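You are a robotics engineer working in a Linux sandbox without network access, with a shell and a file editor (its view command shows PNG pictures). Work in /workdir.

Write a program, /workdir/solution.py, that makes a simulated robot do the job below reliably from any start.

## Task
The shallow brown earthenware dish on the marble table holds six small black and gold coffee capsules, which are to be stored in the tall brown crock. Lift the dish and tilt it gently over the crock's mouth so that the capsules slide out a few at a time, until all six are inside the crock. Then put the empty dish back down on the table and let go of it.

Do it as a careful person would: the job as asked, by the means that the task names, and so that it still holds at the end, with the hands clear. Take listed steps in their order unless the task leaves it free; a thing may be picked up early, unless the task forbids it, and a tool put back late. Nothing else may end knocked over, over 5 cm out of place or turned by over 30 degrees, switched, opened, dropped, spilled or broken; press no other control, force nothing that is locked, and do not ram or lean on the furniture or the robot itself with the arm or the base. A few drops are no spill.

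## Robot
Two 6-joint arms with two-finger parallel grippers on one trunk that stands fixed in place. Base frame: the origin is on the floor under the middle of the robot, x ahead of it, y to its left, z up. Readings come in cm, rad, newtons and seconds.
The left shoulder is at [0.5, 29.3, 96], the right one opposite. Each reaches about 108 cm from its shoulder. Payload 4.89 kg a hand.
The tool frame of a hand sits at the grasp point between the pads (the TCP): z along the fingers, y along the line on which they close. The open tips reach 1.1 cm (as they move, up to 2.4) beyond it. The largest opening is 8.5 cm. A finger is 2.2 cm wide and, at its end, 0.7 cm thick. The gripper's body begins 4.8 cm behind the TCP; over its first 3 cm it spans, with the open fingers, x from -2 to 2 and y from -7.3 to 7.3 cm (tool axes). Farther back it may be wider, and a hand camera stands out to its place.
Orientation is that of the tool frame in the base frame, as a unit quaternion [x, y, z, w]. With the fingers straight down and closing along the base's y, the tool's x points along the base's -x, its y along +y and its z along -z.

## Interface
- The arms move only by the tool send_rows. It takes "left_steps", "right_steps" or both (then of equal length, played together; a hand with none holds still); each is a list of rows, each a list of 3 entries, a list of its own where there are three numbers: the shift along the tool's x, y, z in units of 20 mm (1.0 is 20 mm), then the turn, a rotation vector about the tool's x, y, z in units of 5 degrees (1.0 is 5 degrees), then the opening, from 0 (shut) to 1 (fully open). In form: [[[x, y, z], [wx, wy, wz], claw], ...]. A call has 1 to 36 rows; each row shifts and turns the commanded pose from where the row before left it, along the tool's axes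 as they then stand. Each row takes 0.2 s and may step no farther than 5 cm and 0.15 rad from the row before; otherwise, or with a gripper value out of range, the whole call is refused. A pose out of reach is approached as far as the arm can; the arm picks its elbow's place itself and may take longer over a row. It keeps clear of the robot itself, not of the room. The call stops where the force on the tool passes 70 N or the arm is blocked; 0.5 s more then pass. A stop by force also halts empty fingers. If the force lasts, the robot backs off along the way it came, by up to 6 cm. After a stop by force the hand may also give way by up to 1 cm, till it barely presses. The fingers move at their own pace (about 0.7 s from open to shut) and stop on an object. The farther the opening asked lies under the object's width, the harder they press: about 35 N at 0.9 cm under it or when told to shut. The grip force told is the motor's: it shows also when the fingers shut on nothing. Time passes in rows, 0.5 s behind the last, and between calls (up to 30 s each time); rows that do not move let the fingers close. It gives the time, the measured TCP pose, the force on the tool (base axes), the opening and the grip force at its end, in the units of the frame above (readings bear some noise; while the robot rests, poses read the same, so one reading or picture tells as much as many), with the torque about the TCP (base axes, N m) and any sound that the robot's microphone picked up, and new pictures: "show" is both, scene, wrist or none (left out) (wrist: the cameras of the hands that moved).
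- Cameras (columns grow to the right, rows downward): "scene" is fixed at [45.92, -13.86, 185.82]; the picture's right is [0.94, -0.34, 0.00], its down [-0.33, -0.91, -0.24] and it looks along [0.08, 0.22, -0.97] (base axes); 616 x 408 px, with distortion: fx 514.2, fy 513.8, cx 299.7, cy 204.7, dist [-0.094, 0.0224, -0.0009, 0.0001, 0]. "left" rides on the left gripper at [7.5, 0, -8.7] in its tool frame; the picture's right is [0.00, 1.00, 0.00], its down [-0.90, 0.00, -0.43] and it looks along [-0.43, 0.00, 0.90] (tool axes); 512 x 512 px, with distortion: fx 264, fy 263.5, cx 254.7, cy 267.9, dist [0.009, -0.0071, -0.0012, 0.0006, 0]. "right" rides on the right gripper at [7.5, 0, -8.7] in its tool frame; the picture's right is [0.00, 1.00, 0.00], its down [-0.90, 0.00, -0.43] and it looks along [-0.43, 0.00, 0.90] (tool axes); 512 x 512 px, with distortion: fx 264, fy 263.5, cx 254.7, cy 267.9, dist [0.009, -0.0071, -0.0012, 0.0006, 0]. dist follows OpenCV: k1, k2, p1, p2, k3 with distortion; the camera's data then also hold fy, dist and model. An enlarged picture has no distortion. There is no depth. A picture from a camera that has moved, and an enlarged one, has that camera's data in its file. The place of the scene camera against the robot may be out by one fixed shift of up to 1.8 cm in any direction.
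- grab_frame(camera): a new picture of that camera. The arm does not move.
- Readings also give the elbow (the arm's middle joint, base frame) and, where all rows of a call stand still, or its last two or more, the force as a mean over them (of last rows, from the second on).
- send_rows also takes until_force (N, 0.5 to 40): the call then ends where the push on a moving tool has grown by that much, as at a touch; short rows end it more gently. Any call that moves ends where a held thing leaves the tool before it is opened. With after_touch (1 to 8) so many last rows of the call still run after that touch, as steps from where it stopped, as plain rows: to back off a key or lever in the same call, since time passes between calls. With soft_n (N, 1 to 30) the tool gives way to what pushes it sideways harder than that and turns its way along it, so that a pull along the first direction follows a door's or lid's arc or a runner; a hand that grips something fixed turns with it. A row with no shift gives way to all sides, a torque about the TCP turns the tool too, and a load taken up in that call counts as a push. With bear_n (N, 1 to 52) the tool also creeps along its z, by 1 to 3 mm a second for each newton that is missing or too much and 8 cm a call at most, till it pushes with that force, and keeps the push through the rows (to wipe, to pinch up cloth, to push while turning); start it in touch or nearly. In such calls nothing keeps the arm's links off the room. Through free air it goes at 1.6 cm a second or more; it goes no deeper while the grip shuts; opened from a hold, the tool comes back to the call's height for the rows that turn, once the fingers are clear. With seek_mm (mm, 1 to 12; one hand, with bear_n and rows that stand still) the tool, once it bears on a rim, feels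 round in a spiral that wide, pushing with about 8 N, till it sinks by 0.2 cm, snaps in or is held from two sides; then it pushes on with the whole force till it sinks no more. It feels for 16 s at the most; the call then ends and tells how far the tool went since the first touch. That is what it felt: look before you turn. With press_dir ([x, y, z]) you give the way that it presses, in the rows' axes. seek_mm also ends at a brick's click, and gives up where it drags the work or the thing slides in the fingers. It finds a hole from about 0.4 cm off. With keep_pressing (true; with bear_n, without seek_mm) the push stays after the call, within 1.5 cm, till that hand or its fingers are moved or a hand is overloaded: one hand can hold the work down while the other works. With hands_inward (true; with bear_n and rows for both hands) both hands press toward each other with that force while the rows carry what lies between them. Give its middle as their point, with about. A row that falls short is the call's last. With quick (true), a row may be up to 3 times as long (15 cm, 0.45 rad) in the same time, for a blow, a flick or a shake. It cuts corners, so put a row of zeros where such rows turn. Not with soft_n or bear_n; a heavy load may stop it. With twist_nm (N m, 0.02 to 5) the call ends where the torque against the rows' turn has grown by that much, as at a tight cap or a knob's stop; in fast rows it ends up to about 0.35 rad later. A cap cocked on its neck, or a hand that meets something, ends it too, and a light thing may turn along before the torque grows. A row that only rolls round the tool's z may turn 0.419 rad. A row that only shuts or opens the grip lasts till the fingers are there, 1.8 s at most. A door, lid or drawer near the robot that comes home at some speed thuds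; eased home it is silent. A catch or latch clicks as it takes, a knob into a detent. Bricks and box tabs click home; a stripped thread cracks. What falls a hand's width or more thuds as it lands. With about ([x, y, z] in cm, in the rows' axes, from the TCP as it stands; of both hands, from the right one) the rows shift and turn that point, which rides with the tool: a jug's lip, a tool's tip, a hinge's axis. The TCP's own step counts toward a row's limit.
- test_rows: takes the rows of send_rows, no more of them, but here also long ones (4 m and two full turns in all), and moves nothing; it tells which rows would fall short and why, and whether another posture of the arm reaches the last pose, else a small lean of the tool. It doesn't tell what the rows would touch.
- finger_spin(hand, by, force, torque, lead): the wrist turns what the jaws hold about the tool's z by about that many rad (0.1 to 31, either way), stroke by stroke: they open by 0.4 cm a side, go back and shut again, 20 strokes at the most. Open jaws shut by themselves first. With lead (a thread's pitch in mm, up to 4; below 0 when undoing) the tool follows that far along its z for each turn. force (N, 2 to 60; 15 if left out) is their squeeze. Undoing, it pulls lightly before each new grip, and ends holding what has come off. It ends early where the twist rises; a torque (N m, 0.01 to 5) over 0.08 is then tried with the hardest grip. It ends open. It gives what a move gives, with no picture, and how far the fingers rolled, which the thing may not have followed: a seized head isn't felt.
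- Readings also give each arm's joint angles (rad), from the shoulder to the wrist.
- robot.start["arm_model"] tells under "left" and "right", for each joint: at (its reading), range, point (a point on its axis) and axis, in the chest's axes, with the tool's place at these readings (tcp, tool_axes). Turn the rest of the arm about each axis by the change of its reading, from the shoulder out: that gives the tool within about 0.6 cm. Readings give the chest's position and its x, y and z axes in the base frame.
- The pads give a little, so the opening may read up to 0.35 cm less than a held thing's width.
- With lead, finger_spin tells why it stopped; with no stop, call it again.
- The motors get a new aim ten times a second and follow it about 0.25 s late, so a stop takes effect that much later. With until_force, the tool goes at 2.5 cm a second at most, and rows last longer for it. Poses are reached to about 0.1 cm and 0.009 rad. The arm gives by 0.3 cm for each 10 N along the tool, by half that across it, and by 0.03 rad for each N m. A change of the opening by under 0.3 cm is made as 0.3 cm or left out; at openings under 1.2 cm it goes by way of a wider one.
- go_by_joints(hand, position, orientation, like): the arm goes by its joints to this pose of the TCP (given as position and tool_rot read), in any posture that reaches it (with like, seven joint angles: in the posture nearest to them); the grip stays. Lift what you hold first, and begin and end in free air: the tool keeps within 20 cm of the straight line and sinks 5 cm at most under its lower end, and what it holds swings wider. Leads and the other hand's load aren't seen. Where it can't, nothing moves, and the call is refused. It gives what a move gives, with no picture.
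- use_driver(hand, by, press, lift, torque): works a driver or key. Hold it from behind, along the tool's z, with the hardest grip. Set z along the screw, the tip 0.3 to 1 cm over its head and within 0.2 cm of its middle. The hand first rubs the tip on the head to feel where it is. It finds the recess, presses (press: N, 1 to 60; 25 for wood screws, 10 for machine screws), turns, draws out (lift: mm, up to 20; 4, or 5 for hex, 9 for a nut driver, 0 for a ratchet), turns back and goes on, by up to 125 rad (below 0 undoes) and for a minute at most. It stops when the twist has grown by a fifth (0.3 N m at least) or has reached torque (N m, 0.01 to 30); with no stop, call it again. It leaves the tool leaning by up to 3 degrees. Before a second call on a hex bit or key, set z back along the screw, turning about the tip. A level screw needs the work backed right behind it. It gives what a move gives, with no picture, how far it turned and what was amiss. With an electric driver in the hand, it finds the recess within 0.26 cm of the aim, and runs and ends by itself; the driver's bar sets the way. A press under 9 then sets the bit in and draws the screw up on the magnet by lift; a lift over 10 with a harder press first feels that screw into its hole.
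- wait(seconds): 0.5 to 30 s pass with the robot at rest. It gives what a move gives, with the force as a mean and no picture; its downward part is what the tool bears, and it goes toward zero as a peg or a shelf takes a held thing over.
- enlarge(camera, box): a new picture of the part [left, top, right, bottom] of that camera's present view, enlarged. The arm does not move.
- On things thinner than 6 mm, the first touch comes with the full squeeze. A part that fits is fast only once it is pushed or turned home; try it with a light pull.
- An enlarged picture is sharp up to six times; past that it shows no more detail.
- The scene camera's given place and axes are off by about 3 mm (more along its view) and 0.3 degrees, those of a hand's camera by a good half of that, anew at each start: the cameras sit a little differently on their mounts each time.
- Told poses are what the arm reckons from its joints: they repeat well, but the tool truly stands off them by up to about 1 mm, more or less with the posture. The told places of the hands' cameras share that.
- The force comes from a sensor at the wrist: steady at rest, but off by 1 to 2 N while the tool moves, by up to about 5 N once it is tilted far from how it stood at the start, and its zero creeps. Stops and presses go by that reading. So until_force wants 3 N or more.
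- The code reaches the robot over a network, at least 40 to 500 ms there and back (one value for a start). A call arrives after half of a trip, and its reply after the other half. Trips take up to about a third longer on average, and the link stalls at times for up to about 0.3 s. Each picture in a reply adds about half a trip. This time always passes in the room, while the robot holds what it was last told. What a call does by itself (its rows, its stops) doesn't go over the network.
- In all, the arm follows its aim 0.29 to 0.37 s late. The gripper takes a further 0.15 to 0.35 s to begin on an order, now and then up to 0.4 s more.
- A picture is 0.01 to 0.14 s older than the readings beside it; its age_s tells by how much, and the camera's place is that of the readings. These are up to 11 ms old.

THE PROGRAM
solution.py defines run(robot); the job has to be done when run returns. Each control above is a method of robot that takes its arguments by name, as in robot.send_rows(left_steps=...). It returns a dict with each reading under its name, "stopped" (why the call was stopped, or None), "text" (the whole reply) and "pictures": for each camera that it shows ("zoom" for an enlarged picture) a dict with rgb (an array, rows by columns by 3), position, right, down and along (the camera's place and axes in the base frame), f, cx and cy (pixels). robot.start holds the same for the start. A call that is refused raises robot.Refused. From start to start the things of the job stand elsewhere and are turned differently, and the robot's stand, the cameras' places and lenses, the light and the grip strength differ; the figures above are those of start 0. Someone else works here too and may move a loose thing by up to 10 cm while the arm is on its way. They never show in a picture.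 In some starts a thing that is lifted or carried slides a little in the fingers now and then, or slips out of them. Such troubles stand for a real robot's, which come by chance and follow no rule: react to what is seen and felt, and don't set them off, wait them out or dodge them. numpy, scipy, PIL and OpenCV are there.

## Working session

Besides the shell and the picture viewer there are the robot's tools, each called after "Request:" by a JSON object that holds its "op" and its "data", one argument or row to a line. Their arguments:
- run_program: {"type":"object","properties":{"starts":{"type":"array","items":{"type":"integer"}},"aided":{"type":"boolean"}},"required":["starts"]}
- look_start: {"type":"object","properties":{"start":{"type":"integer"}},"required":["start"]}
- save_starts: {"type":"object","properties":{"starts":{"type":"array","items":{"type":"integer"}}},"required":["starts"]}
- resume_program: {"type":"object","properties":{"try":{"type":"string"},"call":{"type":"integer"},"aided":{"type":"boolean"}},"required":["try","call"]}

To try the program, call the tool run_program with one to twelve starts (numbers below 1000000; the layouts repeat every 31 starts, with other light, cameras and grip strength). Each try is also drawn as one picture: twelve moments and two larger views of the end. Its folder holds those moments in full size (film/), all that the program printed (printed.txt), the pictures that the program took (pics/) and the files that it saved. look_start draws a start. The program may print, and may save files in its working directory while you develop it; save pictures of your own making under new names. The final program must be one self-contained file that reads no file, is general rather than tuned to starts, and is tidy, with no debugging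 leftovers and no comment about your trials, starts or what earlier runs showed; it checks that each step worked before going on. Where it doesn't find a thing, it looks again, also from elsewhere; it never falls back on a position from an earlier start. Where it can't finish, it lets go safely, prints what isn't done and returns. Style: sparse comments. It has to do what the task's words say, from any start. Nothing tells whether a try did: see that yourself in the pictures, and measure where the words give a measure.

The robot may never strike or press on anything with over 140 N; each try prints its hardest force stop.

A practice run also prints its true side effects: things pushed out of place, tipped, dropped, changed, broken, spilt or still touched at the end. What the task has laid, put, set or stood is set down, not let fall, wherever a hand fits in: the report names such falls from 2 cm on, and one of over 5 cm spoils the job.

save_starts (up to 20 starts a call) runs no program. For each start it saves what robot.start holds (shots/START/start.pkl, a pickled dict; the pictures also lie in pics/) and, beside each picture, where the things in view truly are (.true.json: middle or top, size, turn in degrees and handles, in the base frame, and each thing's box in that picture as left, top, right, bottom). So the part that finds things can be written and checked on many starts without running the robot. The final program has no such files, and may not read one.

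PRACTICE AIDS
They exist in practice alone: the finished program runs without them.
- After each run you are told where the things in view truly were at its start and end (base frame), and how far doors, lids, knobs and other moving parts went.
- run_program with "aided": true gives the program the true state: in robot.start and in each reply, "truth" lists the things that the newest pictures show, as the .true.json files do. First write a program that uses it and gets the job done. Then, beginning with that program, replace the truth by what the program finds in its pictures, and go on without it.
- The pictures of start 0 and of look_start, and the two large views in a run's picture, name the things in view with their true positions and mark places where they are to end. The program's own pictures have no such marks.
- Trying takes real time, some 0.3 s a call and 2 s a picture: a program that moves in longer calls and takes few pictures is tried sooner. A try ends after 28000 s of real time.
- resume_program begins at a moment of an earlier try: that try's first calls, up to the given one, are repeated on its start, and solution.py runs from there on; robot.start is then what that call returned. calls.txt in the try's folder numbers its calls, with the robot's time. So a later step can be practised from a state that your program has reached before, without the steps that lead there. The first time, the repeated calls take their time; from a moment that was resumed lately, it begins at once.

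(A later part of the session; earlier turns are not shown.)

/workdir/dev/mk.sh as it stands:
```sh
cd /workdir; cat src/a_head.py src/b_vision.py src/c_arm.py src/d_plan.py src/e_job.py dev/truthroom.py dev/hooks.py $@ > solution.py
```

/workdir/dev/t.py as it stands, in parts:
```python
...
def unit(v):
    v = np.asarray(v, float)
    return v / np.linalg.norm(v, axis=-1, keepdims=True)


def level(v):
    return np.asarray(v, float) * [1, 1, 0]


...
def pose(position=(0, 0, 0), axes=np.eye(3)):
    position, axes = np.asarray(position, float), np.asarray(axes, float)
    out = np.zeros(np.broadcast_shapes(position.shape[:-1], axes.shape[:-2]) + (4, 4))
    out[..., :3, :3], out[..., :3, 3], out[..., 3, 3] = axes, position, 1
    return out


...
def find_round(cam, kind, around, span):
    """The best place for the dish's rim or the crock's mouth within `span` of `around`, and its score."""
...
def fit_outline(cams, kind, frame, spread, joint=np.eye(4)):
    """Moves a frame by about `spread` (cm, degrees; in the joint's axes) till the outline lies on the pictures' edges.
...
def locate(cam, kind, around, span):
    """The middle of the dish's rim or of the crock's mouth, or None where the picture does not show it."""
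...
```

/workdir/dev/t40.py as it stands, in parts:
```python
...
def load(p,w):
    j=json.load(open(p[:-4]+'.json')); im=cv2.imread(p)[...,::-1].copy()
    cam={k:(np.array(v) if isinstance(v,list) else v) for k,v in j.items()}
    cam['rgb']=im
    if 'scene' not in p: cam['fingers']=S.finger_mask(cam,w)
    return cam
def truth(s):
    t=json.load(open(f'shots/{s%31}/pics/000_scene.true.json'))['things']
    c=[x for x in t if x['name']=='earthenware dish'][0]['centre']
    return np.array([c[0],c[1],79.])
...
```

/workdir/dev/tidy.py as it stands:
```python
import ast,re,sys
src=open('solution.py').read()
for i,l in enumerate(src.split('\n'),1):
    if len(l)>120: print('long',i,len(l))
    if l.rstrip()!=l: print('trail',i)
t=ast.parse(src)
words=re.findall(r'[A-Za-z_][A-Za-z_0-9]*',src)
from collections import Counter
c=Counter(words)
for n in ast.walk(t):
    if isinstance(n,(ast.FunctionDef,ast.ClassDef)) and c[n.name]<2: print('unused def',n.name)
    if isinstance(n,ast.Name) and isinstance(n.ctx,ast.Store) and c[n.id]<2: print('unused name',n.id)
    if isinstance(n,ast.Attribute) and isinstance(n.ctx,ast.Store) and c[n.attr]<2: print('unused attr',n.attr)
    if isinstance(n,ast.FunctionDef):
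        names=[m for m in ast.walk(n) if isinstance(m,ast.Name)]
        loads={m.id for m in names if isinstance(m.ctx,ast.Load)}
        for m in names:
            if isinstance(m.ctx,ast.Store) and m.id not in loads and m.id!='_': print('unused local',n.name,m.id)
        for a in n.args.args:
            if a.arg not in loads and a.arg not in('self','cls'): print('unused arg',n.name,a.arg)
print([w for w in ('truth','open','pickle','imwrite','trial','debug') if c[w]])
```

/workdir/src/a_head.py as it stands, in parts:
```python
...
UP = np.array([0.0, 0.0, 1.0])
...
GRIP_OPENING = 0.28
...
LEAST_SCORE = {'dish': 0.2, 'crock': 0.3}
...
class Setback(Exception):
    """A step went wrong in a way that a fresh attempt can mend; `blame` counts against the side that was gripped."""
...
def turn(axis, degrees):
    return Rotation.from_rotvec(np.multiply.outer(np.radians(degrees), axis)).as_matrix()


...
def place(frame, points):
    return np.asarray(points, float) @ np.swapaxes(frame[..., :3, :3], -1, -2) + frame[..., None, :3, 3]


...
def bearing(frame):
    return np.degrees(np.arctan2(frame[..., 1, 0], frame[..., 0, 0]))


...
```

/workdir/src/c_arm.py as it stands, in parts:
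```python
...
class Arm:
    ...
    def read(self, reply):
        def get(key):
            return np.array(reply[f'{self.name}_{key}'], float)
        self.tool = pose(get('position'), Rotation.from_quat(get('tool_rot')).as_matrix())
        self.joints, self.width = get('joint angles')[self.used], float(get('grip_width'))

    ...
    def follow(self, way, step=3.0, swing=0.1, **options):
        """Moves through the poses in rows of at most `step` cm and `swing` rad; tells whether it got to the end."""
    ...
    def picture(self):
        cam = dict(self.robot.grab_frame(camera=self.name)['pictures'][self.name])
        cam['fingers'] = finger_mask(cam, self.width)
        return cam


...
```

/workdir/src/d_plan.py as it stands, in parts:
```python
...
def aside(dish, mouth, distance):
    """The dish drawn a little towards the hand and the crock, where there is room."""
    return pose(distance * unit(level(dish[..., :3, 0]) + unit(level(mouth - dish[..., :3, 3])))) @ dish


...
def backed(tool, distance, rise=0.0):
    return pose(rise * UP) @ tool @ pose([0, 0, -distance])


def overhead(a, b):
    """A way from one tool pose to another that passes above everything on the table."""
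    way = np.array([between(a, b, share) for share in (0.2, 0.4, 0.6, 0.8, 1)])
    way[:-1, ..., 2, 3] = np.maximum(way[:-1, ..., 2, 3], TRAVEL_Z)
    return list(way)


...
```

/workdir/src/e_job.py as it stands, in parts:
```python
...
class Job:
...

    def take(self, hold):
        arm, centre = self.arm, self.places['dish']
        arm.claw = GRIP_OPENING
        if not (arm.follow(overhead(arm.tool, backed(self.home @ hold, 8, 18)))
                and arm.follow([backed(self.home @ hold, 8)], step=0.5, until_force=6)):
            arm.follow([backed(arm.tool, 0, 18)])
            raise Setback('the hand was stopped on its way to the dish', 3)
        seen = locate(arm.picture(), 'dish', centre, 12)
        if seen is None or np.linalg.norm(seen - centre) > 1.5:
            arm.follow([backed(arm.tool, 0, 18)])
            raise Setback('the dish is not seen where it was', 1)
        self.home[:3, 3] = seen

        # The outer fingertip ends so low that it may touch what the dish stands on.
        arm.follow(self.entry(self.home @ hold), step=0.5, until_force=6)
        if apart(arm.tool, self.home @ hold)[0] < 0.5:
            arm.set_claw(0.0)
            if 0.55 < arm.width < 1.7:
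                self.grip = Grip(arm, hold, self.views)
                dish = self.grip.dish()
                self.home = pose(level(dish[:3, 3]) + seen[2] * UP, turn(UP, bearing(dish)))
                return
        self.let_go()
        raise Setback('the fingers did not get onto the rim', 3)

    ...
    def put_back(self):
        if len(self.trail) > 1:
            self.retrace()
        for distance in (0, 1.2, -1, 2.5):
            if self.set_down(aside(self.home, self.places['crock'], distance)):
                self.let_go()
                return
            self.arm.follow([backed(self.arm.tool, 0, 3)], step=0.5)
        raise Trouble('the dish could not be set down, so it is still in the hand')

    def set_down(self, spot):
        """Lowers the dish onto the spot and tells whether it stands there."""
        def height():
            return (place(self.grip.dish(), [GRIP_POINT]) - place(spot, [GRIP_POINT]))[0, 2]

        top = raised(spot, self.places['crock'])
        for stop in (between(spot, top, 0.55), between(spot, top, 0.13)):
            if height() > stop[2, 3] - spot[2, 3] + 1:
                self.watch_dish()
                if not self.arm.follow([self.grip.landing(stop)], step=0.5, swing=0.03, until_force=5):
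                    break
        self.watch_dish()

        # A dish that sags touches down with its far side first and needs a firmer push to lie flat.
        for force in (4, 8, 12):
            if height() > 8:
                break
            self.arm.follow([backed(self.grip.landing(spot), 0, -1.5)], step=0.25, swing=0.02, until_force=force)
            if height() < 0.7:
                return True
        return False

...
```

```bash
cd /workdir && cat > dev/t41.py <<'EOF'
import sys; sys.path.insert(0,'dev')
from t40 import *
np.set_printoptions(linewidth=200,suppress=True)
def pairs(pat='runs/032*'):
  for r in sorted(glob.glob(pat)):
    s=int(re.findall(r'\d+',r)[1])
    pics=sorted(p for p in glob.glob(r+'/pics/*.png') if 'scene' not in p and '/000_' not in p)
    P=[np.array(json.load(open(p[:-4]+'.json'))['position']) for p in pics]
    for i in range(1,len(pics)):
        if P[i][2]<100 and np.linalg.norm(P[i-1]-P[i]-[0,0,18])<1: yield r,s,pics[0],pics[i-1],pics[i]
if __name__=='__main__':
  E=[];tiles=[]
  for r,s,a,h,b in pairs(*sys.argv[1:]):
    c=truth(s); A,H,B=load(a,8.5),load(h,2.4),load(b,2.4)
    pa=S.locate(A,'dish',c,14)
    u=S.unit(S.level(B['position']-c)); v=np.cross(S.UP,u)
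    rh,sh=S.find_round(H,'dish',pa,12); rb,sb=S.find_round(B,'dish',pa,12)
    sp=[0.5,0.5,0,0,0,0]
    fh,suph,_=S.fit_outline([H],'dish',S.pose(rh),sp)
    fb,supb,_=S.fit_outline([B],'dish',S.pose(rb),sp)
    fj,supj,_=S.fit_outline([H,B],'dish',S.pose(pa),sp)
    fk,supk,_=S.fit_outline([B,H],'dish',S.pose(pa),[0.5,0.5,0.15,0,0,0])
    row=[sh,sb,np.linalg.norm(rh-pa),np.linalg.norm(rb-pa),suph,supb,supj]
    for f in (fh,fb,fj,fk): e=f[:3,3]-c; row+=[e@u,e@v]
    row.append(fk[2,3]-79)
    E.append(row); print(r[9:],np.round(row,2))
    if len(tiles)<6 and len(E)%5==0: tiles.append(cv2.resize(H['rgb'][...,::-1],(340,340)))
  E=np.array(E)
  for f in (np.mean,np.std,np.min,np.max): print(f.__name__,f(E,0).round(2))
  cv2.imwrite('dev/vh.png',np.vstack([np.hstack(tiles[:3]),np.hstack((tiles[3:]+tiles)[:3])]))
EOF
python3 dev/t41.py
```

```text
start14 [ 0.46  0.38  0.57  0.57  0.62  0.59  0.59  0.33  0.22 -0.01  0.3   0.1   0.26  0.1   0.23  0.07]
start14 [0.42 0.31 0.57 0.57 0.61 0.55 0.58 0.19 0.34 0.09 0.39 0.14 0.35 0.16 0.34 0.03]
start14 [ 0.43  0.36  0.57  0.57  0.58  0.54  0.54  0.33  0.13  0.05  0.24  0.11  0.17  0.04  0.21 -0.05]
start14 [0.38 0.29 0.54 0.25 0.61 0.62 0.57 0.34 0.29 0.03 0.27 0.11 0.31 0.13 0.29 0.05]
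start14 [ 0.41  0.36  0.25  0.59  0.59  0.65  0.57  0.28 -0.1  -0.28 -0.21  0.27 -0.09 -0.09 -0.1   0.06]
start235 [ 0.36  0.26  0.28  0.78  0.56  0.53  0.51 -0.14  0.04 -0.64 -0.03 -0.18 -0.01 -0.37  0.27  0.23]
start235 [ 0.39  0.22  0.28  0.78  0.58  0.54  0.53 -0.15  0.   -0.59  0.07 -0.16 -0.01 -0.09  0.04  0.11]
start235 [ 0.32  0.25  0.28  0.78  0.53  0.52  0.51 -0.18  0.03 -0.61  0.06 -0.17  0.02 -0.36  0.2   0.18]
start235 [ 0.39  0.29  0.52  0.25  0.54  0.58  0.51  0.37  0.16 -0.21  0.05  0.34  0.12  0.16 -0.09 -0.02]
start235 [ 0.43  0.27  0.25  0.59  0.55  0.44  0.48  0.04 -0.1  -0.29  0.1  -0.04 -0.02 -0.02 -0.06  0.16]
start241 [ 0.39  0.23  0.25  0.21  0.57  0.51  0.53  0.33 -0.15 -0.06 -0.24  0.34 -0.16  0.21 -0.22 -0.14]
start241 [ 0.36  0.29  0.57  0.91  0.49  0.55  0.55  0.17  0.54  0.26  0.28  0.24  0.27  0.23  0.27 -0.01]
start241 [ 0.38  0.26  0.25  0.25  0.57  0.58  0.53  0.3  -0.11 -0.16 -0.17  0.31 -0.12  0.3  -0.13 -0.08]
start241 [ 0.48  0.42  0.59  0.59  0.61  0.6   0.59 -0.14 -0.23 -0.24 -0.15 -0.2  -0.18 -0.2  -0.16  0.02]
start241 [ 0.41  0.22  0.25  0.21  0.58  0.5   0.53  0.36 -0.12 -0.08 -0.23  0.36 -0.13  0.05 -0.18 -0.16]
start246 [ 0.4   0.28  0.28  0.21  0.58  0.42  0.46  0.04  0.19 -0.1  -0.23 -0.1  -0.04 -0.28  0.05 -0.29]
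start246 [ 0.3   0.2   0.21  1.21  0.47  0.44  0.41  0.28  0.19  0.75  0.6   0.17  0.17 -0.22  0.14 -0.37]
start246 [ 0.36  0.24  0.25  0.71  0.56  0.44  0.47  0.1   0.13  0.   -0.26 -0.14  0.13 -0.42 -0.   -0.3 ]
start246 [ 0.57  0.42  0.57  0.25  0.75  0.65  0.69 -0.02 -0.02 -0.16 -0.12 -0.13 -0.08 -0.1  -0.07  0.05]
start246 [ 0.39  0.34  0.28  0.25  0.57  0.5   0.53 -0.25 -0.03 -0.36  0.05 -0.35  0.04 -0.22 -0.06  0.17]
start247 [ 0.42  0.21  0.59  0.78  0.62  0.55  0.56  0.08  0.3  -0.4   0.29  0.09  0.29  0.04  0.31 -0.06]
start247 [ 0.31  0.22  0.52  0.87  0.55  0.5   0.47  0.68 -0.05  0.99  0.24  0.76  0.01  0.57 -0.06 -0.24]
start247 [ 0.34  0.24  0.59  0.59  0.59  0.57  0.55  0.16  0.35 -0.35  0.33  0.19  0.37  0.2   0.35  0.03]
start247 [ 0.43  0.46  0.78  1.05  0.57  0.54  0.56  0.12 -0.11  0.14 -0.1   0.13 -0.11 -0.   -0.17 -0.17]
start247 [ 0.41  0.34  0.25  0.57  0.57  0.55  0.55 -0.24  0.35 -0.3   0.23 -0.25  0.31 -0.24  0.26  0.04]
start46 [ 0.27  0.21  0.21  0.86  0.52  0.54  0.52 -0.03  0.19  0.09  0.26  0.11  0.25 -0.2   0.11 -0.25]
start46 [ 0.27  0.22  0.21  0.52  0.57  0.54  0.55  0.22  0.17  0.05  0.24 -0.    0.21 -0.14  0.17 -0.19]
start46 [ 0.35  0.31  0.28  0.25  0.61  0.6   0.58 -0.16  0.11 -0.29 -0.11 -0.24 -0.04 -0.35 -0.01 -0.12]
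start46 [ 0.33  0.26  0.21  0.52  0.62  0.55  0.57  0.15  0.07  0.04  0.21 -0.    0.17 -0.23  0.05 -0.24]
start46 [ 0.31  0.31  0.28  0.28  0.58  0.6   0.59 -0.23  0.11 -0.37 -0.15 -0.29  0.03 -0.35  0.01 -0.06]
mean [ 0.38  0.29  0.38  0.56  0.58  0.54  0.54  0.11  0.1  -0.1   0.07  0.05  0.08 -0.06  0.07 -0.05]
std [0.06 0.07 0.17 0.27 0.05 0.06 0.05 0.23 0.18 0.34 0.23 0.24 0.17 0.23 0.17 0.15]
min [ 0.27  0.2   0.21  0.21  0.47  0.42  0.41 -0.25 -0.23 -0.64 -0.26 -0.35 -0.18 -0.42 -0.22 -0.37]
max [0.57 0.46 0.78 1.21 0.75 0.65 0.69 0.68 0.54 0.99 0.6  0.76 0.37 0.57 0.35 0.23]
```

View /workdir/dev/vh.png

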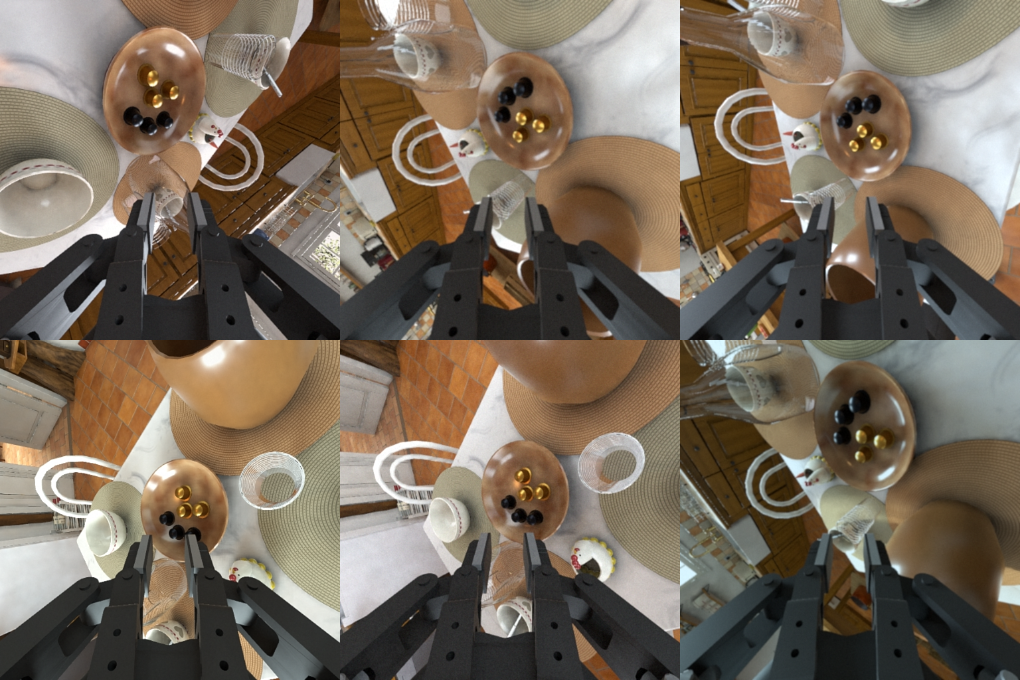

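```bash
cd /workdir && python3 - <<'EOF'
p='src/e_job.py'
s=open(p).read()
a=s.index('    def take(self, hold):'); b=s.index('        # The outer fingertip ends')
s=s[:a]+'''    def sight(self, way, **care):
        """Moves the hand this far towards the dish and gives a picture that shows it still in its place."""
        arm, centre = self.arm, self.places['dish']
        arrived, view = arm.follow(way, **care), arm.picture()
        rough, score = find_round(view, 'dish', centre, 12)
        if arrived and score > LEAST_SCORE['dish'] / 2 and np.linalg.norm(rough - centre) < 1.7:
            return view
        arm.follow([backed(arm.tool, 0, 18)])
        if arrived:
            raise Setback('the dish is not seen where it was', 1)
        raise Setback('the hand was stopped on its way to the dish', 3)

    def take(self, hold):
        arm, near = self.arm, backed(self.home @ hold, 8)
        arm.claw = GRIP_OPENING
        above = self.sight(overhead(arm.tool, backed(near, 0, 18)))
        close = self.sight([near], step=0.5, until_force=6)
        self.home[:2, 3] = fit_outline([close, above], 'dish', self.home, [0.7, 0.7, 0.15, 0, 0, 0])[0][:2, 3]

'''+s[b:]
s=s.replace("seen[2] * UP, turn(UP, bearing(dish)))","HEIGHTS['dish'] * UP, turn(UP, bearing(dish)))")
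s=s.replace('''        for distance in (0, 1.2, -1, 2.5):
            if self.set_down(aside(self.home, self.places['crock'], distance)):''','''        for distance, slack in ((0, 0.7), (1.2, 0.7), (-1, 0.7), (2.5, 0.7), (0, 1.8)):
            if self.set_down(aside(self.home, self.places['crock'], distance), slack):''')
s=s.replace('''    def set_down(self, spot):
        """Lowers the dish onto the spot and tells whether it stands there."""''','''    def set_down(self, spot, slack):
        """Lowers the dish onto the spot and tells whether it stands there, at most `slack` cm too high."""''')
s=s.replace("if height() < 0.7:","if height() < slack:")
open(p,'w').write(s)
EOF
cat src/a_head.py src/b_vision.py src/c_arm.py src/d_plan.py src/e_job.py > solution.py && python3 dev/tidy.py && diff dev/clean_v1.py solution.py
cat > dev/t42.py <<'EOF'
import sys; sys.path.insert(0,'dev')
from t41 import *
E=[];rng=np.random.default_rng(1)
for r,s,a,h,b in pairs():
    c=truth(s); H,B=load(h,2.4),load(b,2.4)
    u=S.unit(S.level(B['position']-c)); v=np.cross(S.UP,u); row=[]
    for d in (0.4,1.4):
        t=rng.uniform(0,360); pa=c+d*S.turn(S.UP,t)[:,0]
        f=S.fit_outline([B,H],'dish',S.pose(pa,S.turn(S.UP,rng.uniform(0,360))),[0.7,0.7,0.15,0,0,0])[0]
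        e=f[:3,3]-c; row+=[e@u,e@v]
    ok=0
    for d in (2.5,4,7,10):
        pa=c+d*S.turn(S.UP,rng.uniform(0,360))[:,0]
        for cam in (H,B):
            rough,score=S.find_round(cam,'dish',pa,12)
            ok+= score>0.1 and np.linalg.norm(rough-pa)<1.7
    E.append(row+[ok])
E=np.array(E)
for f in (np.mean,np.std,np.min,np.max): print(f.__name__,f(E,0).round(2))
EOF
python3 dev/t42.py
```

```text
unused def run
[]
783c783,784
<     def take(self, hold):
---
>     def sight(self, way, **care):
>         """Moves the hand this far towards the dish and gives a picture that shows it still in its place."""
785,792c786,791
<         arm.claw = GRIP_OPENING
<         if not (arm.follow(overhead(arm.tool, backed(self.home @ hold, 8, 18)))
<                 and arm.follow([backed(self.home @ hold, 8)], step=0.5, until_force=6)):
<             arm.follow([backed(arm.tool, 0, 18)])
<             raise Setback('the hand was stopped on its way to the dish', 3)
<         seen = locate(arm.picture(), 'dish', centre, 12)
<         if seen is None or np.linalg.norm(seen - centre) > 1.5:
<             arm.follow([backed(arm.tool, 0, 18)])
---
>         arrived, view = arm.follow(way, **care), arm.picture()
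>         rough, score = find_round(view, 'dish', centre, 12)
>         if arrived and score > LEAST_SCORE['dish'] / 2 and np.linalg.norm(rough - centre) < 1.7:
>             return view
>         arm.follow([backed(arm.tool, 0, 18)])
>         if arrived:
794c793,800
<         self.home[:3, 3] = seen
---
>         raise Setback('the hand was stopped on its way to the dish', 3)
> 
>     def take(self, hold):
>         arm, near = self.arm, backed(self.home @ hold, 8)
>         arm.claw = GRIP_OPENING
>         above = self.sight(overhead(arm.tool, backed(near, 0, 18)))
>         close = self.sight([near], step=0.5, until_force=6)
>         self.home[:2, 3] = fit_outline([close, above], 'dish', self.home, [0.7, 0.7, 0.15, 0, 0, 0])[0][:2, 3]
803c809
<                 self.home = pose(level(dish[:3, 3]) + seen[2] * UP, turn(UP, bearing(dish)))
---
>                 self.home = pose(level(dish[:3, 3]) + HEIGHTS['dish'] * UP, turn(UP, bearing(dish)))
896,897c902,903
<         for distance in (0, 1.2, -1, 2.5):
<             if self.set_down(aside(self.home, self.places['crock'], distance)):
---
>         for distance, slack in ((0, 0.7), (1.2, 0.7), (-1, 0.7), (2.5, 0.7), (0, 1.8)):
>             if self.set_down(aside(self.home, self.places['crock'], distance), slack):
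903,904c909,910
<     def set_down(self, spot):
<         """Lowers the dish onto the spot and tells whether it stands there."""
---
>     def set_down(self, spot, slack):
>         """Lowers the dish onto the spot and tells whether it stands there, at most `slack` cm too high."""
921c927
<             if height() < 0.7:
---
>             if height() < slack:
mean [-0.05  0.08 -0.02  0.07  0.03]
std [0.26 0.16 0.26 0.16 0.18]
min [-0.41 -0.16 -0.42 -0.17  0.  ]
max [0.58 0.35 0.56 0.35 1.  ]
```

Request:
{"op": "run_program", "data": {
  "starts": [317,318,323,326,335,339]
}}

```text
start 317: the program ran to its end; ended at 196 s after 132 calls; force stops 0; side effects: none; picture: runs/033_start317/film.png
truly, at the start (base frame, cm): earthenware dish middle [77.9, -6.8, 76.9], turned 180.0 degrees; salting crock middle [56.8, 7.9, 84.3], turned 180.0 degrees; coffee capsule middle [82.9, -9.3, 76.5], turned 101.0 degrees; coffee capsule middle [79.5, -11.8, 76.5], turned 129.0 degrees; coffee capsule middle [83.5, -5.2, 76.5], turned 177.0 degrees; coffee capsule middle [73.9, -6.8, 76.5], turned 180.0 degrees; coffee capsule middle [77.9, -2.8, 76.5], turned 180.0 degrees; coffee capsule middle [77.9, -6.8, 76.5], turned 180.0 degrees
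truly, at the end (base frame, cm): earthenware dish middle [77.0, -6.3, 76.9], turned 175.0 degrees; salting crock middle [56.8, 7.9, 84.3], turned 180.0 degrees; coffee capsule middle [56.0, 9.5, 76.3], turned 87.0 degrees; coffee capsule middle [60.0, 9.9, 76.3], turned -87.0 degrees; coffee capsule middle [56.0, 5.4, 76.2], turned -64.0 degrees; coffee capsule middle [57.0, 12.7, 76.3], turned -130.0 degrees; coffee capsule middle [60.9, 6.5, 76.3], turned 177.0 degrees; coffee capsule middle [53.3, 10.7, 76.3], turned -48.0 degrees
Done: the capsules are poured into the crock and the empty dish is back on the table.

start 318: the program ran to its end; ended at 207 s after 133 calls; force stops 0; side effects: none; picture: runs/033_start318/film.png
truly, at the start (base frame, cm): earthenware dish middle [75.0, -13.3, 76.9], turned 180.0 degrees; salting crock middle [53.9, 1.4, 84.3], turned 180.0 degrees; coffee capsule middle [80.0, -15.8, 76.5], turned 101.0 degrees; coffee capsule middle [76.6, -18.3, 76.5], turned 129.0 degrees; coffee capsule middle [80.6, -11.7, 76.5], turned 177.0 degrees; coffee capsule middle [71.0, -13.3, 76.5], turned 180.0 degrees; coffee capsule middle [75.0, -9.3, 76.5], turned 180.0 degrees; coffee capsule middle [75.0, -13.3, 76.5], turned 180.0 degrees
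truly, at the end (base frame, cm): earthenware dish middle [75.3, -14.0, 76.9], turned 176.0 degrees; salting crock middle [53.9, 1.4, 84.3], turned 180.0 degrees; coffee capsule middle [49.1, 1.6, 76.2], turned 99.0 degrees; coffee capsule middle [51.5, -0.1, 76.4], turned 68.0 degrees; coffee capsule middle [54.1, -1.5, 76.3], turned -27.0 degrees; coffee capsule middle [59.3, -0.6, 78.5], turned -36.0 degrees; coffee capsule middle [57.4, 0.3, 76.4], turned -124.0 degrees; coffee capsule middle [52.1, 5.4, 76.3], turned 159.0 degrees
Done: the capsules are poured into the crock and the empty dish is back on the table.

start 323: the program ran to its end; ended at 191 s after 130 calls; force stops 0; side effects: none; picture: runs/033_start323/film.png
truly, at the start (base frame, cm): earthenware dish middle [76.8, 6.8, 76.9], turned 0.0 degrees; salting crock middle [97.9, -7.9, 84.3], turned 0.0 degrees; coffee capsule middle [71.8, 9.3, 76.5], turned -79.0 degrees; coffee capsule middle [75.2, 11.8, 76.5], turned -51.0 degrees; coffee capsule middle [71.2, 5.2, 76.5], turned -3.0 degrees; coffee capsule middle [80.8, 6.8, 76.5], turned 0.0 degrees; coffee capsule middle [76.8, 2.8, 76.5], turned 0.0 degrees; coffee capsule middle [76.8, 6.8, 76.5], turned 0.0 degrees; ribbed glass middle [52.3, 20.0, 81.7], turned 0.0 degrees; water carafe middle [59.6, 13.5, 87.6], turned 0.0 degrees
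truly, at the end (base frame, cm): earthenware dish middle [76.4, 6.5, 76.9], turned 0.0 degrees; salting crock middle [97.9, -7.9, 84.3], turned 0.0 degrees; coffee capsule middle [99.9, -5.3, 76.2], turned -97.0 degrees; coffee capsule middle [100.6, -11.3, 76.3], turned 52.0 degrees; coffee capsule middle [94.8, -4.9, 76.4], turned 91.0 degrees; coffee capsule middle [95.9, -9.4, 76.3], turned -20.0 degrees; coffee capsule middle [92.7, -8.3, 76.3], turned 117.0 degrees; coffee capsule middle [102.2, -8.7, 76.4], turned -100.0 degrees
Done: the capsules are poured into the crock and the empty dish is back on the table.

start 326: the program ran to its end; ended at 191 s after 130 calls; force stops 0; side effects: none; picture: runs/033_start326/film.png
truly, at the start (base frame, cm): earthenware dish middle [65.8, -6.8, 76.9], turned 180.0 degrees; salting crock middle [44.7, 7.9, 84.3], turned -180.0 degrees; coffee capsule middle [70.8, -9.3, 76.5], turned 101.0 degrees; coffee capsule middle [67.4, -11.8, 76.5], turned 129.0 degrees; coffee capsule middle [71.4, -5.2, 76.5], turned 177.0 degrees; coffee capsule middle [61.8, -6.8, 76.5], turned 180.0 degrees; coffee capsule middle [65.8, -2.8, 76.5], turned 180.0 degrees; coffee capsule middle [65.8, -6.8, 76.5], turned 180.0 degrees
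truly, at the end (base frame, cm): earthenware dish middle [65.0, -6.3, 76.9], turned -175.0 degrees; salting crock middle [44.7, 7.9, 84.3], turned -180.0 degrees; coffee capsule middle [47.0, 11.7, 76.4], turned 76.0 degrees; coffee capsule middle [41.2, 10.2, 76.3], turned -177.0 degrees; coffee capsule middle [39.6, 7.9, 76.3], turned 90.0 degrees; coffee capsule middle [43.0, 5.5, 76.4], turned 150.0 degrees; coffee capsule middle [43.5, 12.8, 76.3], turned 81.0 degrees; coffee capsule middle [48.6, 8.2, 76.3], turned -125.0 degrees
Done: the capsules are poured into the crock and the empty dish is back on the table.

start 335: the program ran to its end; ended at 202 s after 136 calls; force stops 0; side effects: none; picture: runs/033_start335/film.png
truly, at the start (base frame, cm): earthenware dish middle [80.0, -31.2, 76.9], turned 180.0 degrees; salting crock middle [58.9, -16.5, 84.3], turned -180.0 degrees; coffee capsule middle [85.0, -33.7, 76.5], turned 101.0 degrees; coffee capsule middle [81.6, -36.2, 76.5], turned 129.0 degrees; coffee capsule middle [85.6, -29.6, 76.5], turned 177.0 degrees; coffee capsule middle [76.0, -31.2, 76.5], turned 180.0 degrees; coffee capsule middle [80.0, -27.2, 76.5], turned 180.0 degrees; coffee capsule middle [80.0, -31.2, 76.5], turned 180.0 degrees
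truly, at the end (base frame, cm): earthenware dish middle [80.9, -31.7, 76.9], turned 174.0 degrees; salting crock middle [58.9, -16.5, 84.3], turned -180.0 degrees; coffee capsule middle [58.3, -21.2, 76.2], turned -112.0 degrees; coffee capsule middle [57.6, -16.9, 76.3], turned -64.0 degrees; coffee capsule middle [54.9, -18.7, 76.2], turned 4.0 degrees; coffee capsule middle [61.3, -16.3, 76.4], turned -76.0 degrees; coffee capsule middle [64.0, -15.7, 76.3], turned 150.0 degrees; coffee capsule middle [62.4, -19.0, 76.3], turned -74.0 degrees
Done: the capsules are poured into the crock and the empty dish is back on the table.

start 339: the program ran to its end; ended at 223 s after 137 calls; force stops 0; side effects: none; picture: runs/033_start339/film.png
truly, at the start (base frame, cm): earthenware dish middle [96.9, 2.5, 76.9], turned -135.0 degrees; salting crock middle [71.6, -2.0, 84.3], turned -135.0 degrees; coffee capsule middle [102.2, 4.3, 76.5], turned 146.0 degrees; coffee capsule middle [101.6, 0.1, 76.5], turned 174.0 degrees; coffee capsule middle [99.8, 7.6, 76.5], turned -138.0 degrees; coffee capsule middle [94.1, -0.3, 76.5], turned -135.0 degrees; coffee capsule middle [94.1, 5.3, 76.5], turned -135.0 degrees; coffee capsule middle [96.9, 2.5, 76.5], turned -135.0 degrees
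truly, at the end (base frame, cm): earthenware dish middle [97.0, 3.0, 76.9], turned -132.0 degrees; salting crock middle [71.6, -2.0, 84.3], turned -135.0 degrees; coffee capsule middle [73.5, -5.2, 76.2], turned 103.0 degrees; coffee capsule middle [71.9, 1.6, 76.3], turned -99.0 degrees; coffee capsule middle [70.1, -1.2, 76.4], turned -173.0 degrees; coffee capsule middle [70.7, -6.0, 76.2], turned -163.0 degrees; coffee capsule middle [75.6, 1.2, 76.3], turned -168.0 degrees; coffee capsule middle [67.4, -2.7, 76.3], turned -18.0 degrees
Done: the capsules are poured into the crock and the empty dish is back on the table.
```

```bash
cd /workdir && cmp solution.py runs/033_start339/solution.py && cp solution.py dev/clean_v2.py && echo same
```

```text
same
```

Request:
{"op": "run_program", "data": {
  "starts": [1001,1003,1004,1006,1007,1009]
}}

```text
start 1001: the program ran to its end; ended at 201 s after 130 calls; force stops 0; side effects: none; picture: runs/034_start1001/film.png
truly, at the start (base frame, cm): earthenware dish middle [67.2, -6.8, 76.9], turned 180.0 degrees; salting crock middle [46.1, 7.9, 84.3], turned 180.0 degrees; coffee capsule middle [72.2, -9.3, 76.5], turned 101.0 degrees; coffee capsule middle [68.8, -11.8, 76.5], turned 129.0 degrees; coffee capsule middle [72.8, -5.2, 76.5], turned 177.0 degrees; coffee capsule middle [63.2, -6.8, 76.5], turned 180.0 degrees; coffee capsule middle [67.2, -2.8, 76.5], turned 180.0 degrees; coffee capsule middle [67.2, -6.8, 76.5], turned 180.0 degrees
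truly, at the end (base frame, cm): earthenware dish middle [67.5, -7.7, 76.9], turned 174.0 degrees; salting crock middle [46.1, 7.9, 84.3], turned 180.0 degrees; coffee capsule middle [47.4, 9.0, 77.3], turned 138.0 degrees; coffee capsule middle [50.3, 7.0, 76.3], turned 165.0 degrees; coffee capsule middle [45.2, 12.6, 79.0], turned 165.0 degrees; coffee capsule middle [44.8, 3.6, 76.2], turned -138.0 degrees; coffee capsule middle [44.2, 12.1, 76.4], turned 33.0 degrees; coffee capsule middle [47.9, 11.9, 76.3], turned -141.0 degrees
Done: the capsules are poured into the crock and the empty dish is back on the table.

start 1003: the program ran to its end; ended at 228 s after 133 calls; force stops 0; side effects: none; picture: runs/034_start1003/film.png
truly, at the start (base frame, cm): earthenware dish middle [70.0, -16.4, 76.9], turned 180.0 degrees; salting crock middle [48.9, -1.7, 84.3], turned -180.0 degrees; coffee capsule middle [75.0, -18.9, 76.5], turned 101.0 degrees; coffee capsule middle [71.6, -21.4, 76.5], turned 129.0 degrees; coffee capsule middle [75.6, -14.8, 76.5], turned 177.0 degrees; coffee capsule middle [66.0, -16.4, 76.5], turned 180.0 degrees; coffee capsule middle [70.0, -12.4, 76.5], turned 180.0 degrees; coffee capsule middle [70.0, -16.4, 76.5], turned 180.0 degrees
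truly, at the end (base frame, cm): earthenware dish middle [69.8, -16.4, 76.9], turned -180.0 degrees; salting crock middle [48.9, -1.7, 84.3], turned -180.0 degrees; coffee capsule middle [46.6, -4.3, 76.3], turned 54.0 degrees; coffee capsule middle [50.0, 2.8, 76.4], turned 74.0 degrees; coffee capsule middle [45.0, -0.9, 76.2], turned 155.0 degrees; coffee capsule middle [52.3, 1.0, 76.3], turned 105.0 degrees; coffee capsule middle [53.4, -2.1, 76.4], turned 56.0 degrees; coffee capsule middle [52.2, -4.6, 76.3], turned 5.0 degrees
Done: the capsules are poured into the crock and the empty dish is back on the table.

start 1004: the program ran to its end; ended at 236 s after 133 calls; force stops 0; side effects: none; picture: runs/034_start1004/film.png
truly, at the start (base frame, cm): earthenware dish middle [75.0, -16.0, 76.9], turned 180.0 degrees; salting crock middle [53.9, -1.3, 84.3], turned -180.0 degrees; coffee capsule middle [80.0, -18.5, 76.5], turned 101.0 degrees; coffee capsule middle [76.6, -21.0, 76.5], turned 129.0 degrees; coffee capsule middle [80.6, -14.4, 76.5], turned 177.0 degrees; coffee capsule middle [71.0, -16.0, 76.5], turned 180.0 degrees; coffee capsule middle [75.0, -12.0, 76.5], turned 180.0 degrees; coffee capsule middle [75.0, -16.0, 76.5], turned 180.0 degrees
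truly, at the end (base frame, cm): earthenware dish middle [74.6, -15.3, 76.9], turned -176.0 degrees; salting crock middle [53.9, -1.3, 84.3], turned -180.0 degrees; coffee capsule middle [52.0, 3.2, 76.3], turned -162.0 degrees; coffee capsule middle [53.5, -5.8, 76.2], turned -123.0 degrees; coffee capsule middle [50.2, 1.1, 76.4], turned 132.0 degrees; coffee capsule middle [52.4, -1.6, 76.3], turned 166.0 degrees; coffee capsule middle [54.8, 2.2, 76.3], turned 2.0 degrees; coffee capsule middle [56.1, -5.0, 76.3], turned -60.0 degrees
Done: the capsules are poured into the crock and the empty dish is back on the table.

start 1006: the program ran to its end; ended at 194 s after 132 calls; force stops 0; side effects: none; picture: runs/034_start1006/film.png
truly, at the start (base frame, cm): earthenware dish middle [75.0, -19.4, 76.9], turned 180.0 degrees; salting crock middle [53.9, -4.7, 84.3], turned -180.0 degrees; coffee capsule middle [80.0, -21.9, 76.5], turned 101.0 degrees; coffee capsule middle [76.6, -24.4, 76.5], turned 129.0 degrees; coffee capsule middle [80.6, -17.8, 76.5], turned 177.0 degrees; coffee capsule middle [71.0, -19.4, 76.5], turned 180.0 degrees; coffee capsule middle [75.0, -15.4, 76.5], turned 180.0 degrees; coffee capsule middle [75.0, -19.4, 76.5], turned 180.0 degrees
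truly, at the end (base frame, cm): earthenware dish middle [75.0, -19.4, 76.9], turned 180.0 degrees; salting crock middle [53.9, -4.7, 84.3], turned -180.0 degrees; coffee capsule middle [52.5, -9.3, 76.2], turned -79.0 degrees; coffee capsule middle [49.9, -3.7, 76.2], turned -134.0 degrees; coffee capsule middle [54.4, 0.4, 76.3], turned -84.0 degrees; coffee capsule middle [57.3, -1.9, 76.3], turned 34.0 degrees; coffee capsule middle [56.7, -7.8, 76.3], turned 103.0 degrees; coffee capsule middle [53.9, -4.8, 76.3], turned -27.0 degrees
Done: the capsules are poured into the crock and the empty dish is back on the table.

start 1007: the program ran to its end; ended at 223 s after 129 calls; force stops 0; side effects: none; picture: runs/034_start1007/film.png
truly, at the start (base frame, cm): earthenware dish middle [78.0, -6.8, 76.9], turned 180.0 degrees; salting crock middle [56.9, 7.9, 84.3], turned 180.0 degrees; coffee capsule middle [83.0, -9.3, 76.5], turned 101.0 degrees; coffee capsule middle [79.6, -11.8, 76.5], turned 129.0 degrees; coffee capsule middle [83.6, -5.2, 76.5], turned 177.0 degrees; coffee capsule middle [74.0, -6.8, 76.5], turned 180.0 degrees; coffee capsule middle [78.0, -2.8, 76.5], turned 180.0 degrees; coffee capsule middle [78.0, -6.8, 76.5], turned 180.0 degrees
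truly, at the end (base frame, cm): earthenware dish middle [78.3, -7.2, 76.9], turned 177.0 degrees; salting crock middle [56.9, 7.9, 84.3], turned 180.0 degrees; coffee capsule middle [54.3, 4.7, 76.2], turned 126.0 degrees; coffee capsule middle [52.6, 8.8, 76.2], turned 61.0 degrees; coffee capsule middle [55.1, 10.9, 76.3], turned -136.0 degrees; coffee capsule middle [58.1, 4.6, 76.4], turned -146.0 degrees; coffee capsule middle [56.1, 7.7, 76.3], turned -134.0 degrees; coffee capsule middle [61.8, 6.9, 76.3], turned 123.0 degrees
Done: the capsules are poured into the crock and the empty dish is back on the table.

start 1009: the program ran to its end; ended at 468 s after 284 calls; force stops 0; side effects: none; picture: runs/034_start1009/film.png
truly, at the start (base frame, cm): earthenware dish middle [75.0, -0.5, 76.9], turned 180.0 degrees; salting crock middle [54.0, 14.2, 84.3], turned 180.0 degrees; coffee capsule middle [80.0, -3.0, 76.5], turned 101.0 degrees; coffee capsule middle [76.6, -5.5, 76.5], turned 129.0 degrees; coffee capsule middle [80.6, 1.1, 76.5], turned 177.0 degrees; coffee capsule middle [71.0, -0.5, 76.5], turned 180.0 degrees; coffee capsule middle [75.0, 3.5, 76.5], turned 180.0 degrees; coffee capsule middle [75.0, -0.5, 76.5], turned 180.0 degrees
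truly, at the end (base frame, cm): earthenware dish middle [73.7, 0.2, 76.9], turned -170.0 degrees; salting crock middle [54.0, 14.2, 84.3], turned 180.0 degrees; coffee capsule middle [58.4, 14.5, 76.3], turned -93.0 degrees; coffee capsule middle [53.8, 10.9, 76.2], turned -158.0 degrees; coffee capsule middle [50.3, 10.8, 76.2], turned 179.0 degrees; coffee capsule middle [52.3, 13.7, 76.3], turned -105.0 degrees; coffee capsule middle [55.5, 18.2, 76.3], turned 4.0 degrees; coffee capsule middle [49.7, 15.4, 76.2], turned -17.0 degrees
Setback: the dish has slipped in the fingers.
Setback: the dish has slipped in the fingers.
Setback: the dish has slipped in the fingers.
Done: the capsules are poured into the crock and the empty dish is back on the table.
```

View /workdir/runs/034_start1009/film.png

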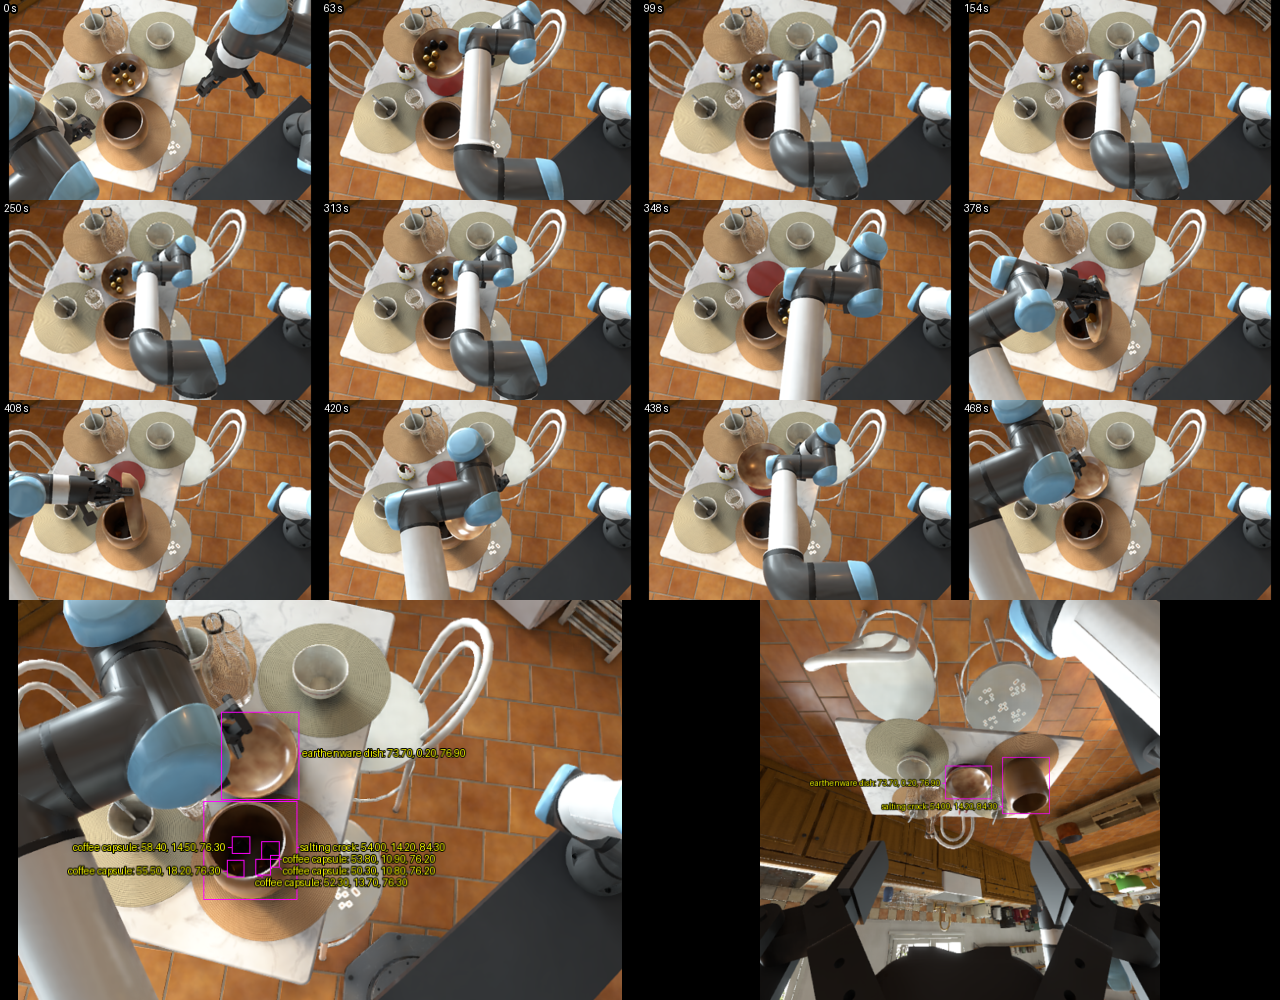

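```bash
cd /workdir && cmp solution.py runs/034_start1009/solution.py && echo same && python3 dev/tidy.py && grep -n '#' solution.py | grep -v -- '-----' && grep -c Setback runs/03[34]*/printed.txt runs/028*/printed.txt runs/031*/printed.txt | grep -v ':0'
```

```text
same
unused def run
[]
12:# Sizes in cm. The dish's frame sits in the middle of its rim, z up and x towards the grip.
19:# The fingers reach past the bend of the wall, which gives a three-point hold.
208:        # The inner ring is taken off so that the rings of a woven mat do not count.
344:    # Chance matches make only small patches.
355:    # Spheres round the nearly shut gripper and its camera: x, y, z in the tool frame, and radius.
539:        # A tall glass vessel may show only its neck, so it is taken to widen below.
648:    # Pouring to one side of the grip makes the dish swing between the fingers.
756:        # The scene camera is a little out of true; the crock tells by how much.
802:        # The outer fingertip ends so low that it may touch what the dish stands on.
882:            # Turning the hand against a swing would only feed it, so the dish pours the way that it hangs.
922:        # A dish that sags touches down with its far side first and needs a firmer push to lie flat.
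runs/034_start1009/printed.txt:3
runs/028_start235/printed.txt:2
runs/031_start246/printed.txt:1
```

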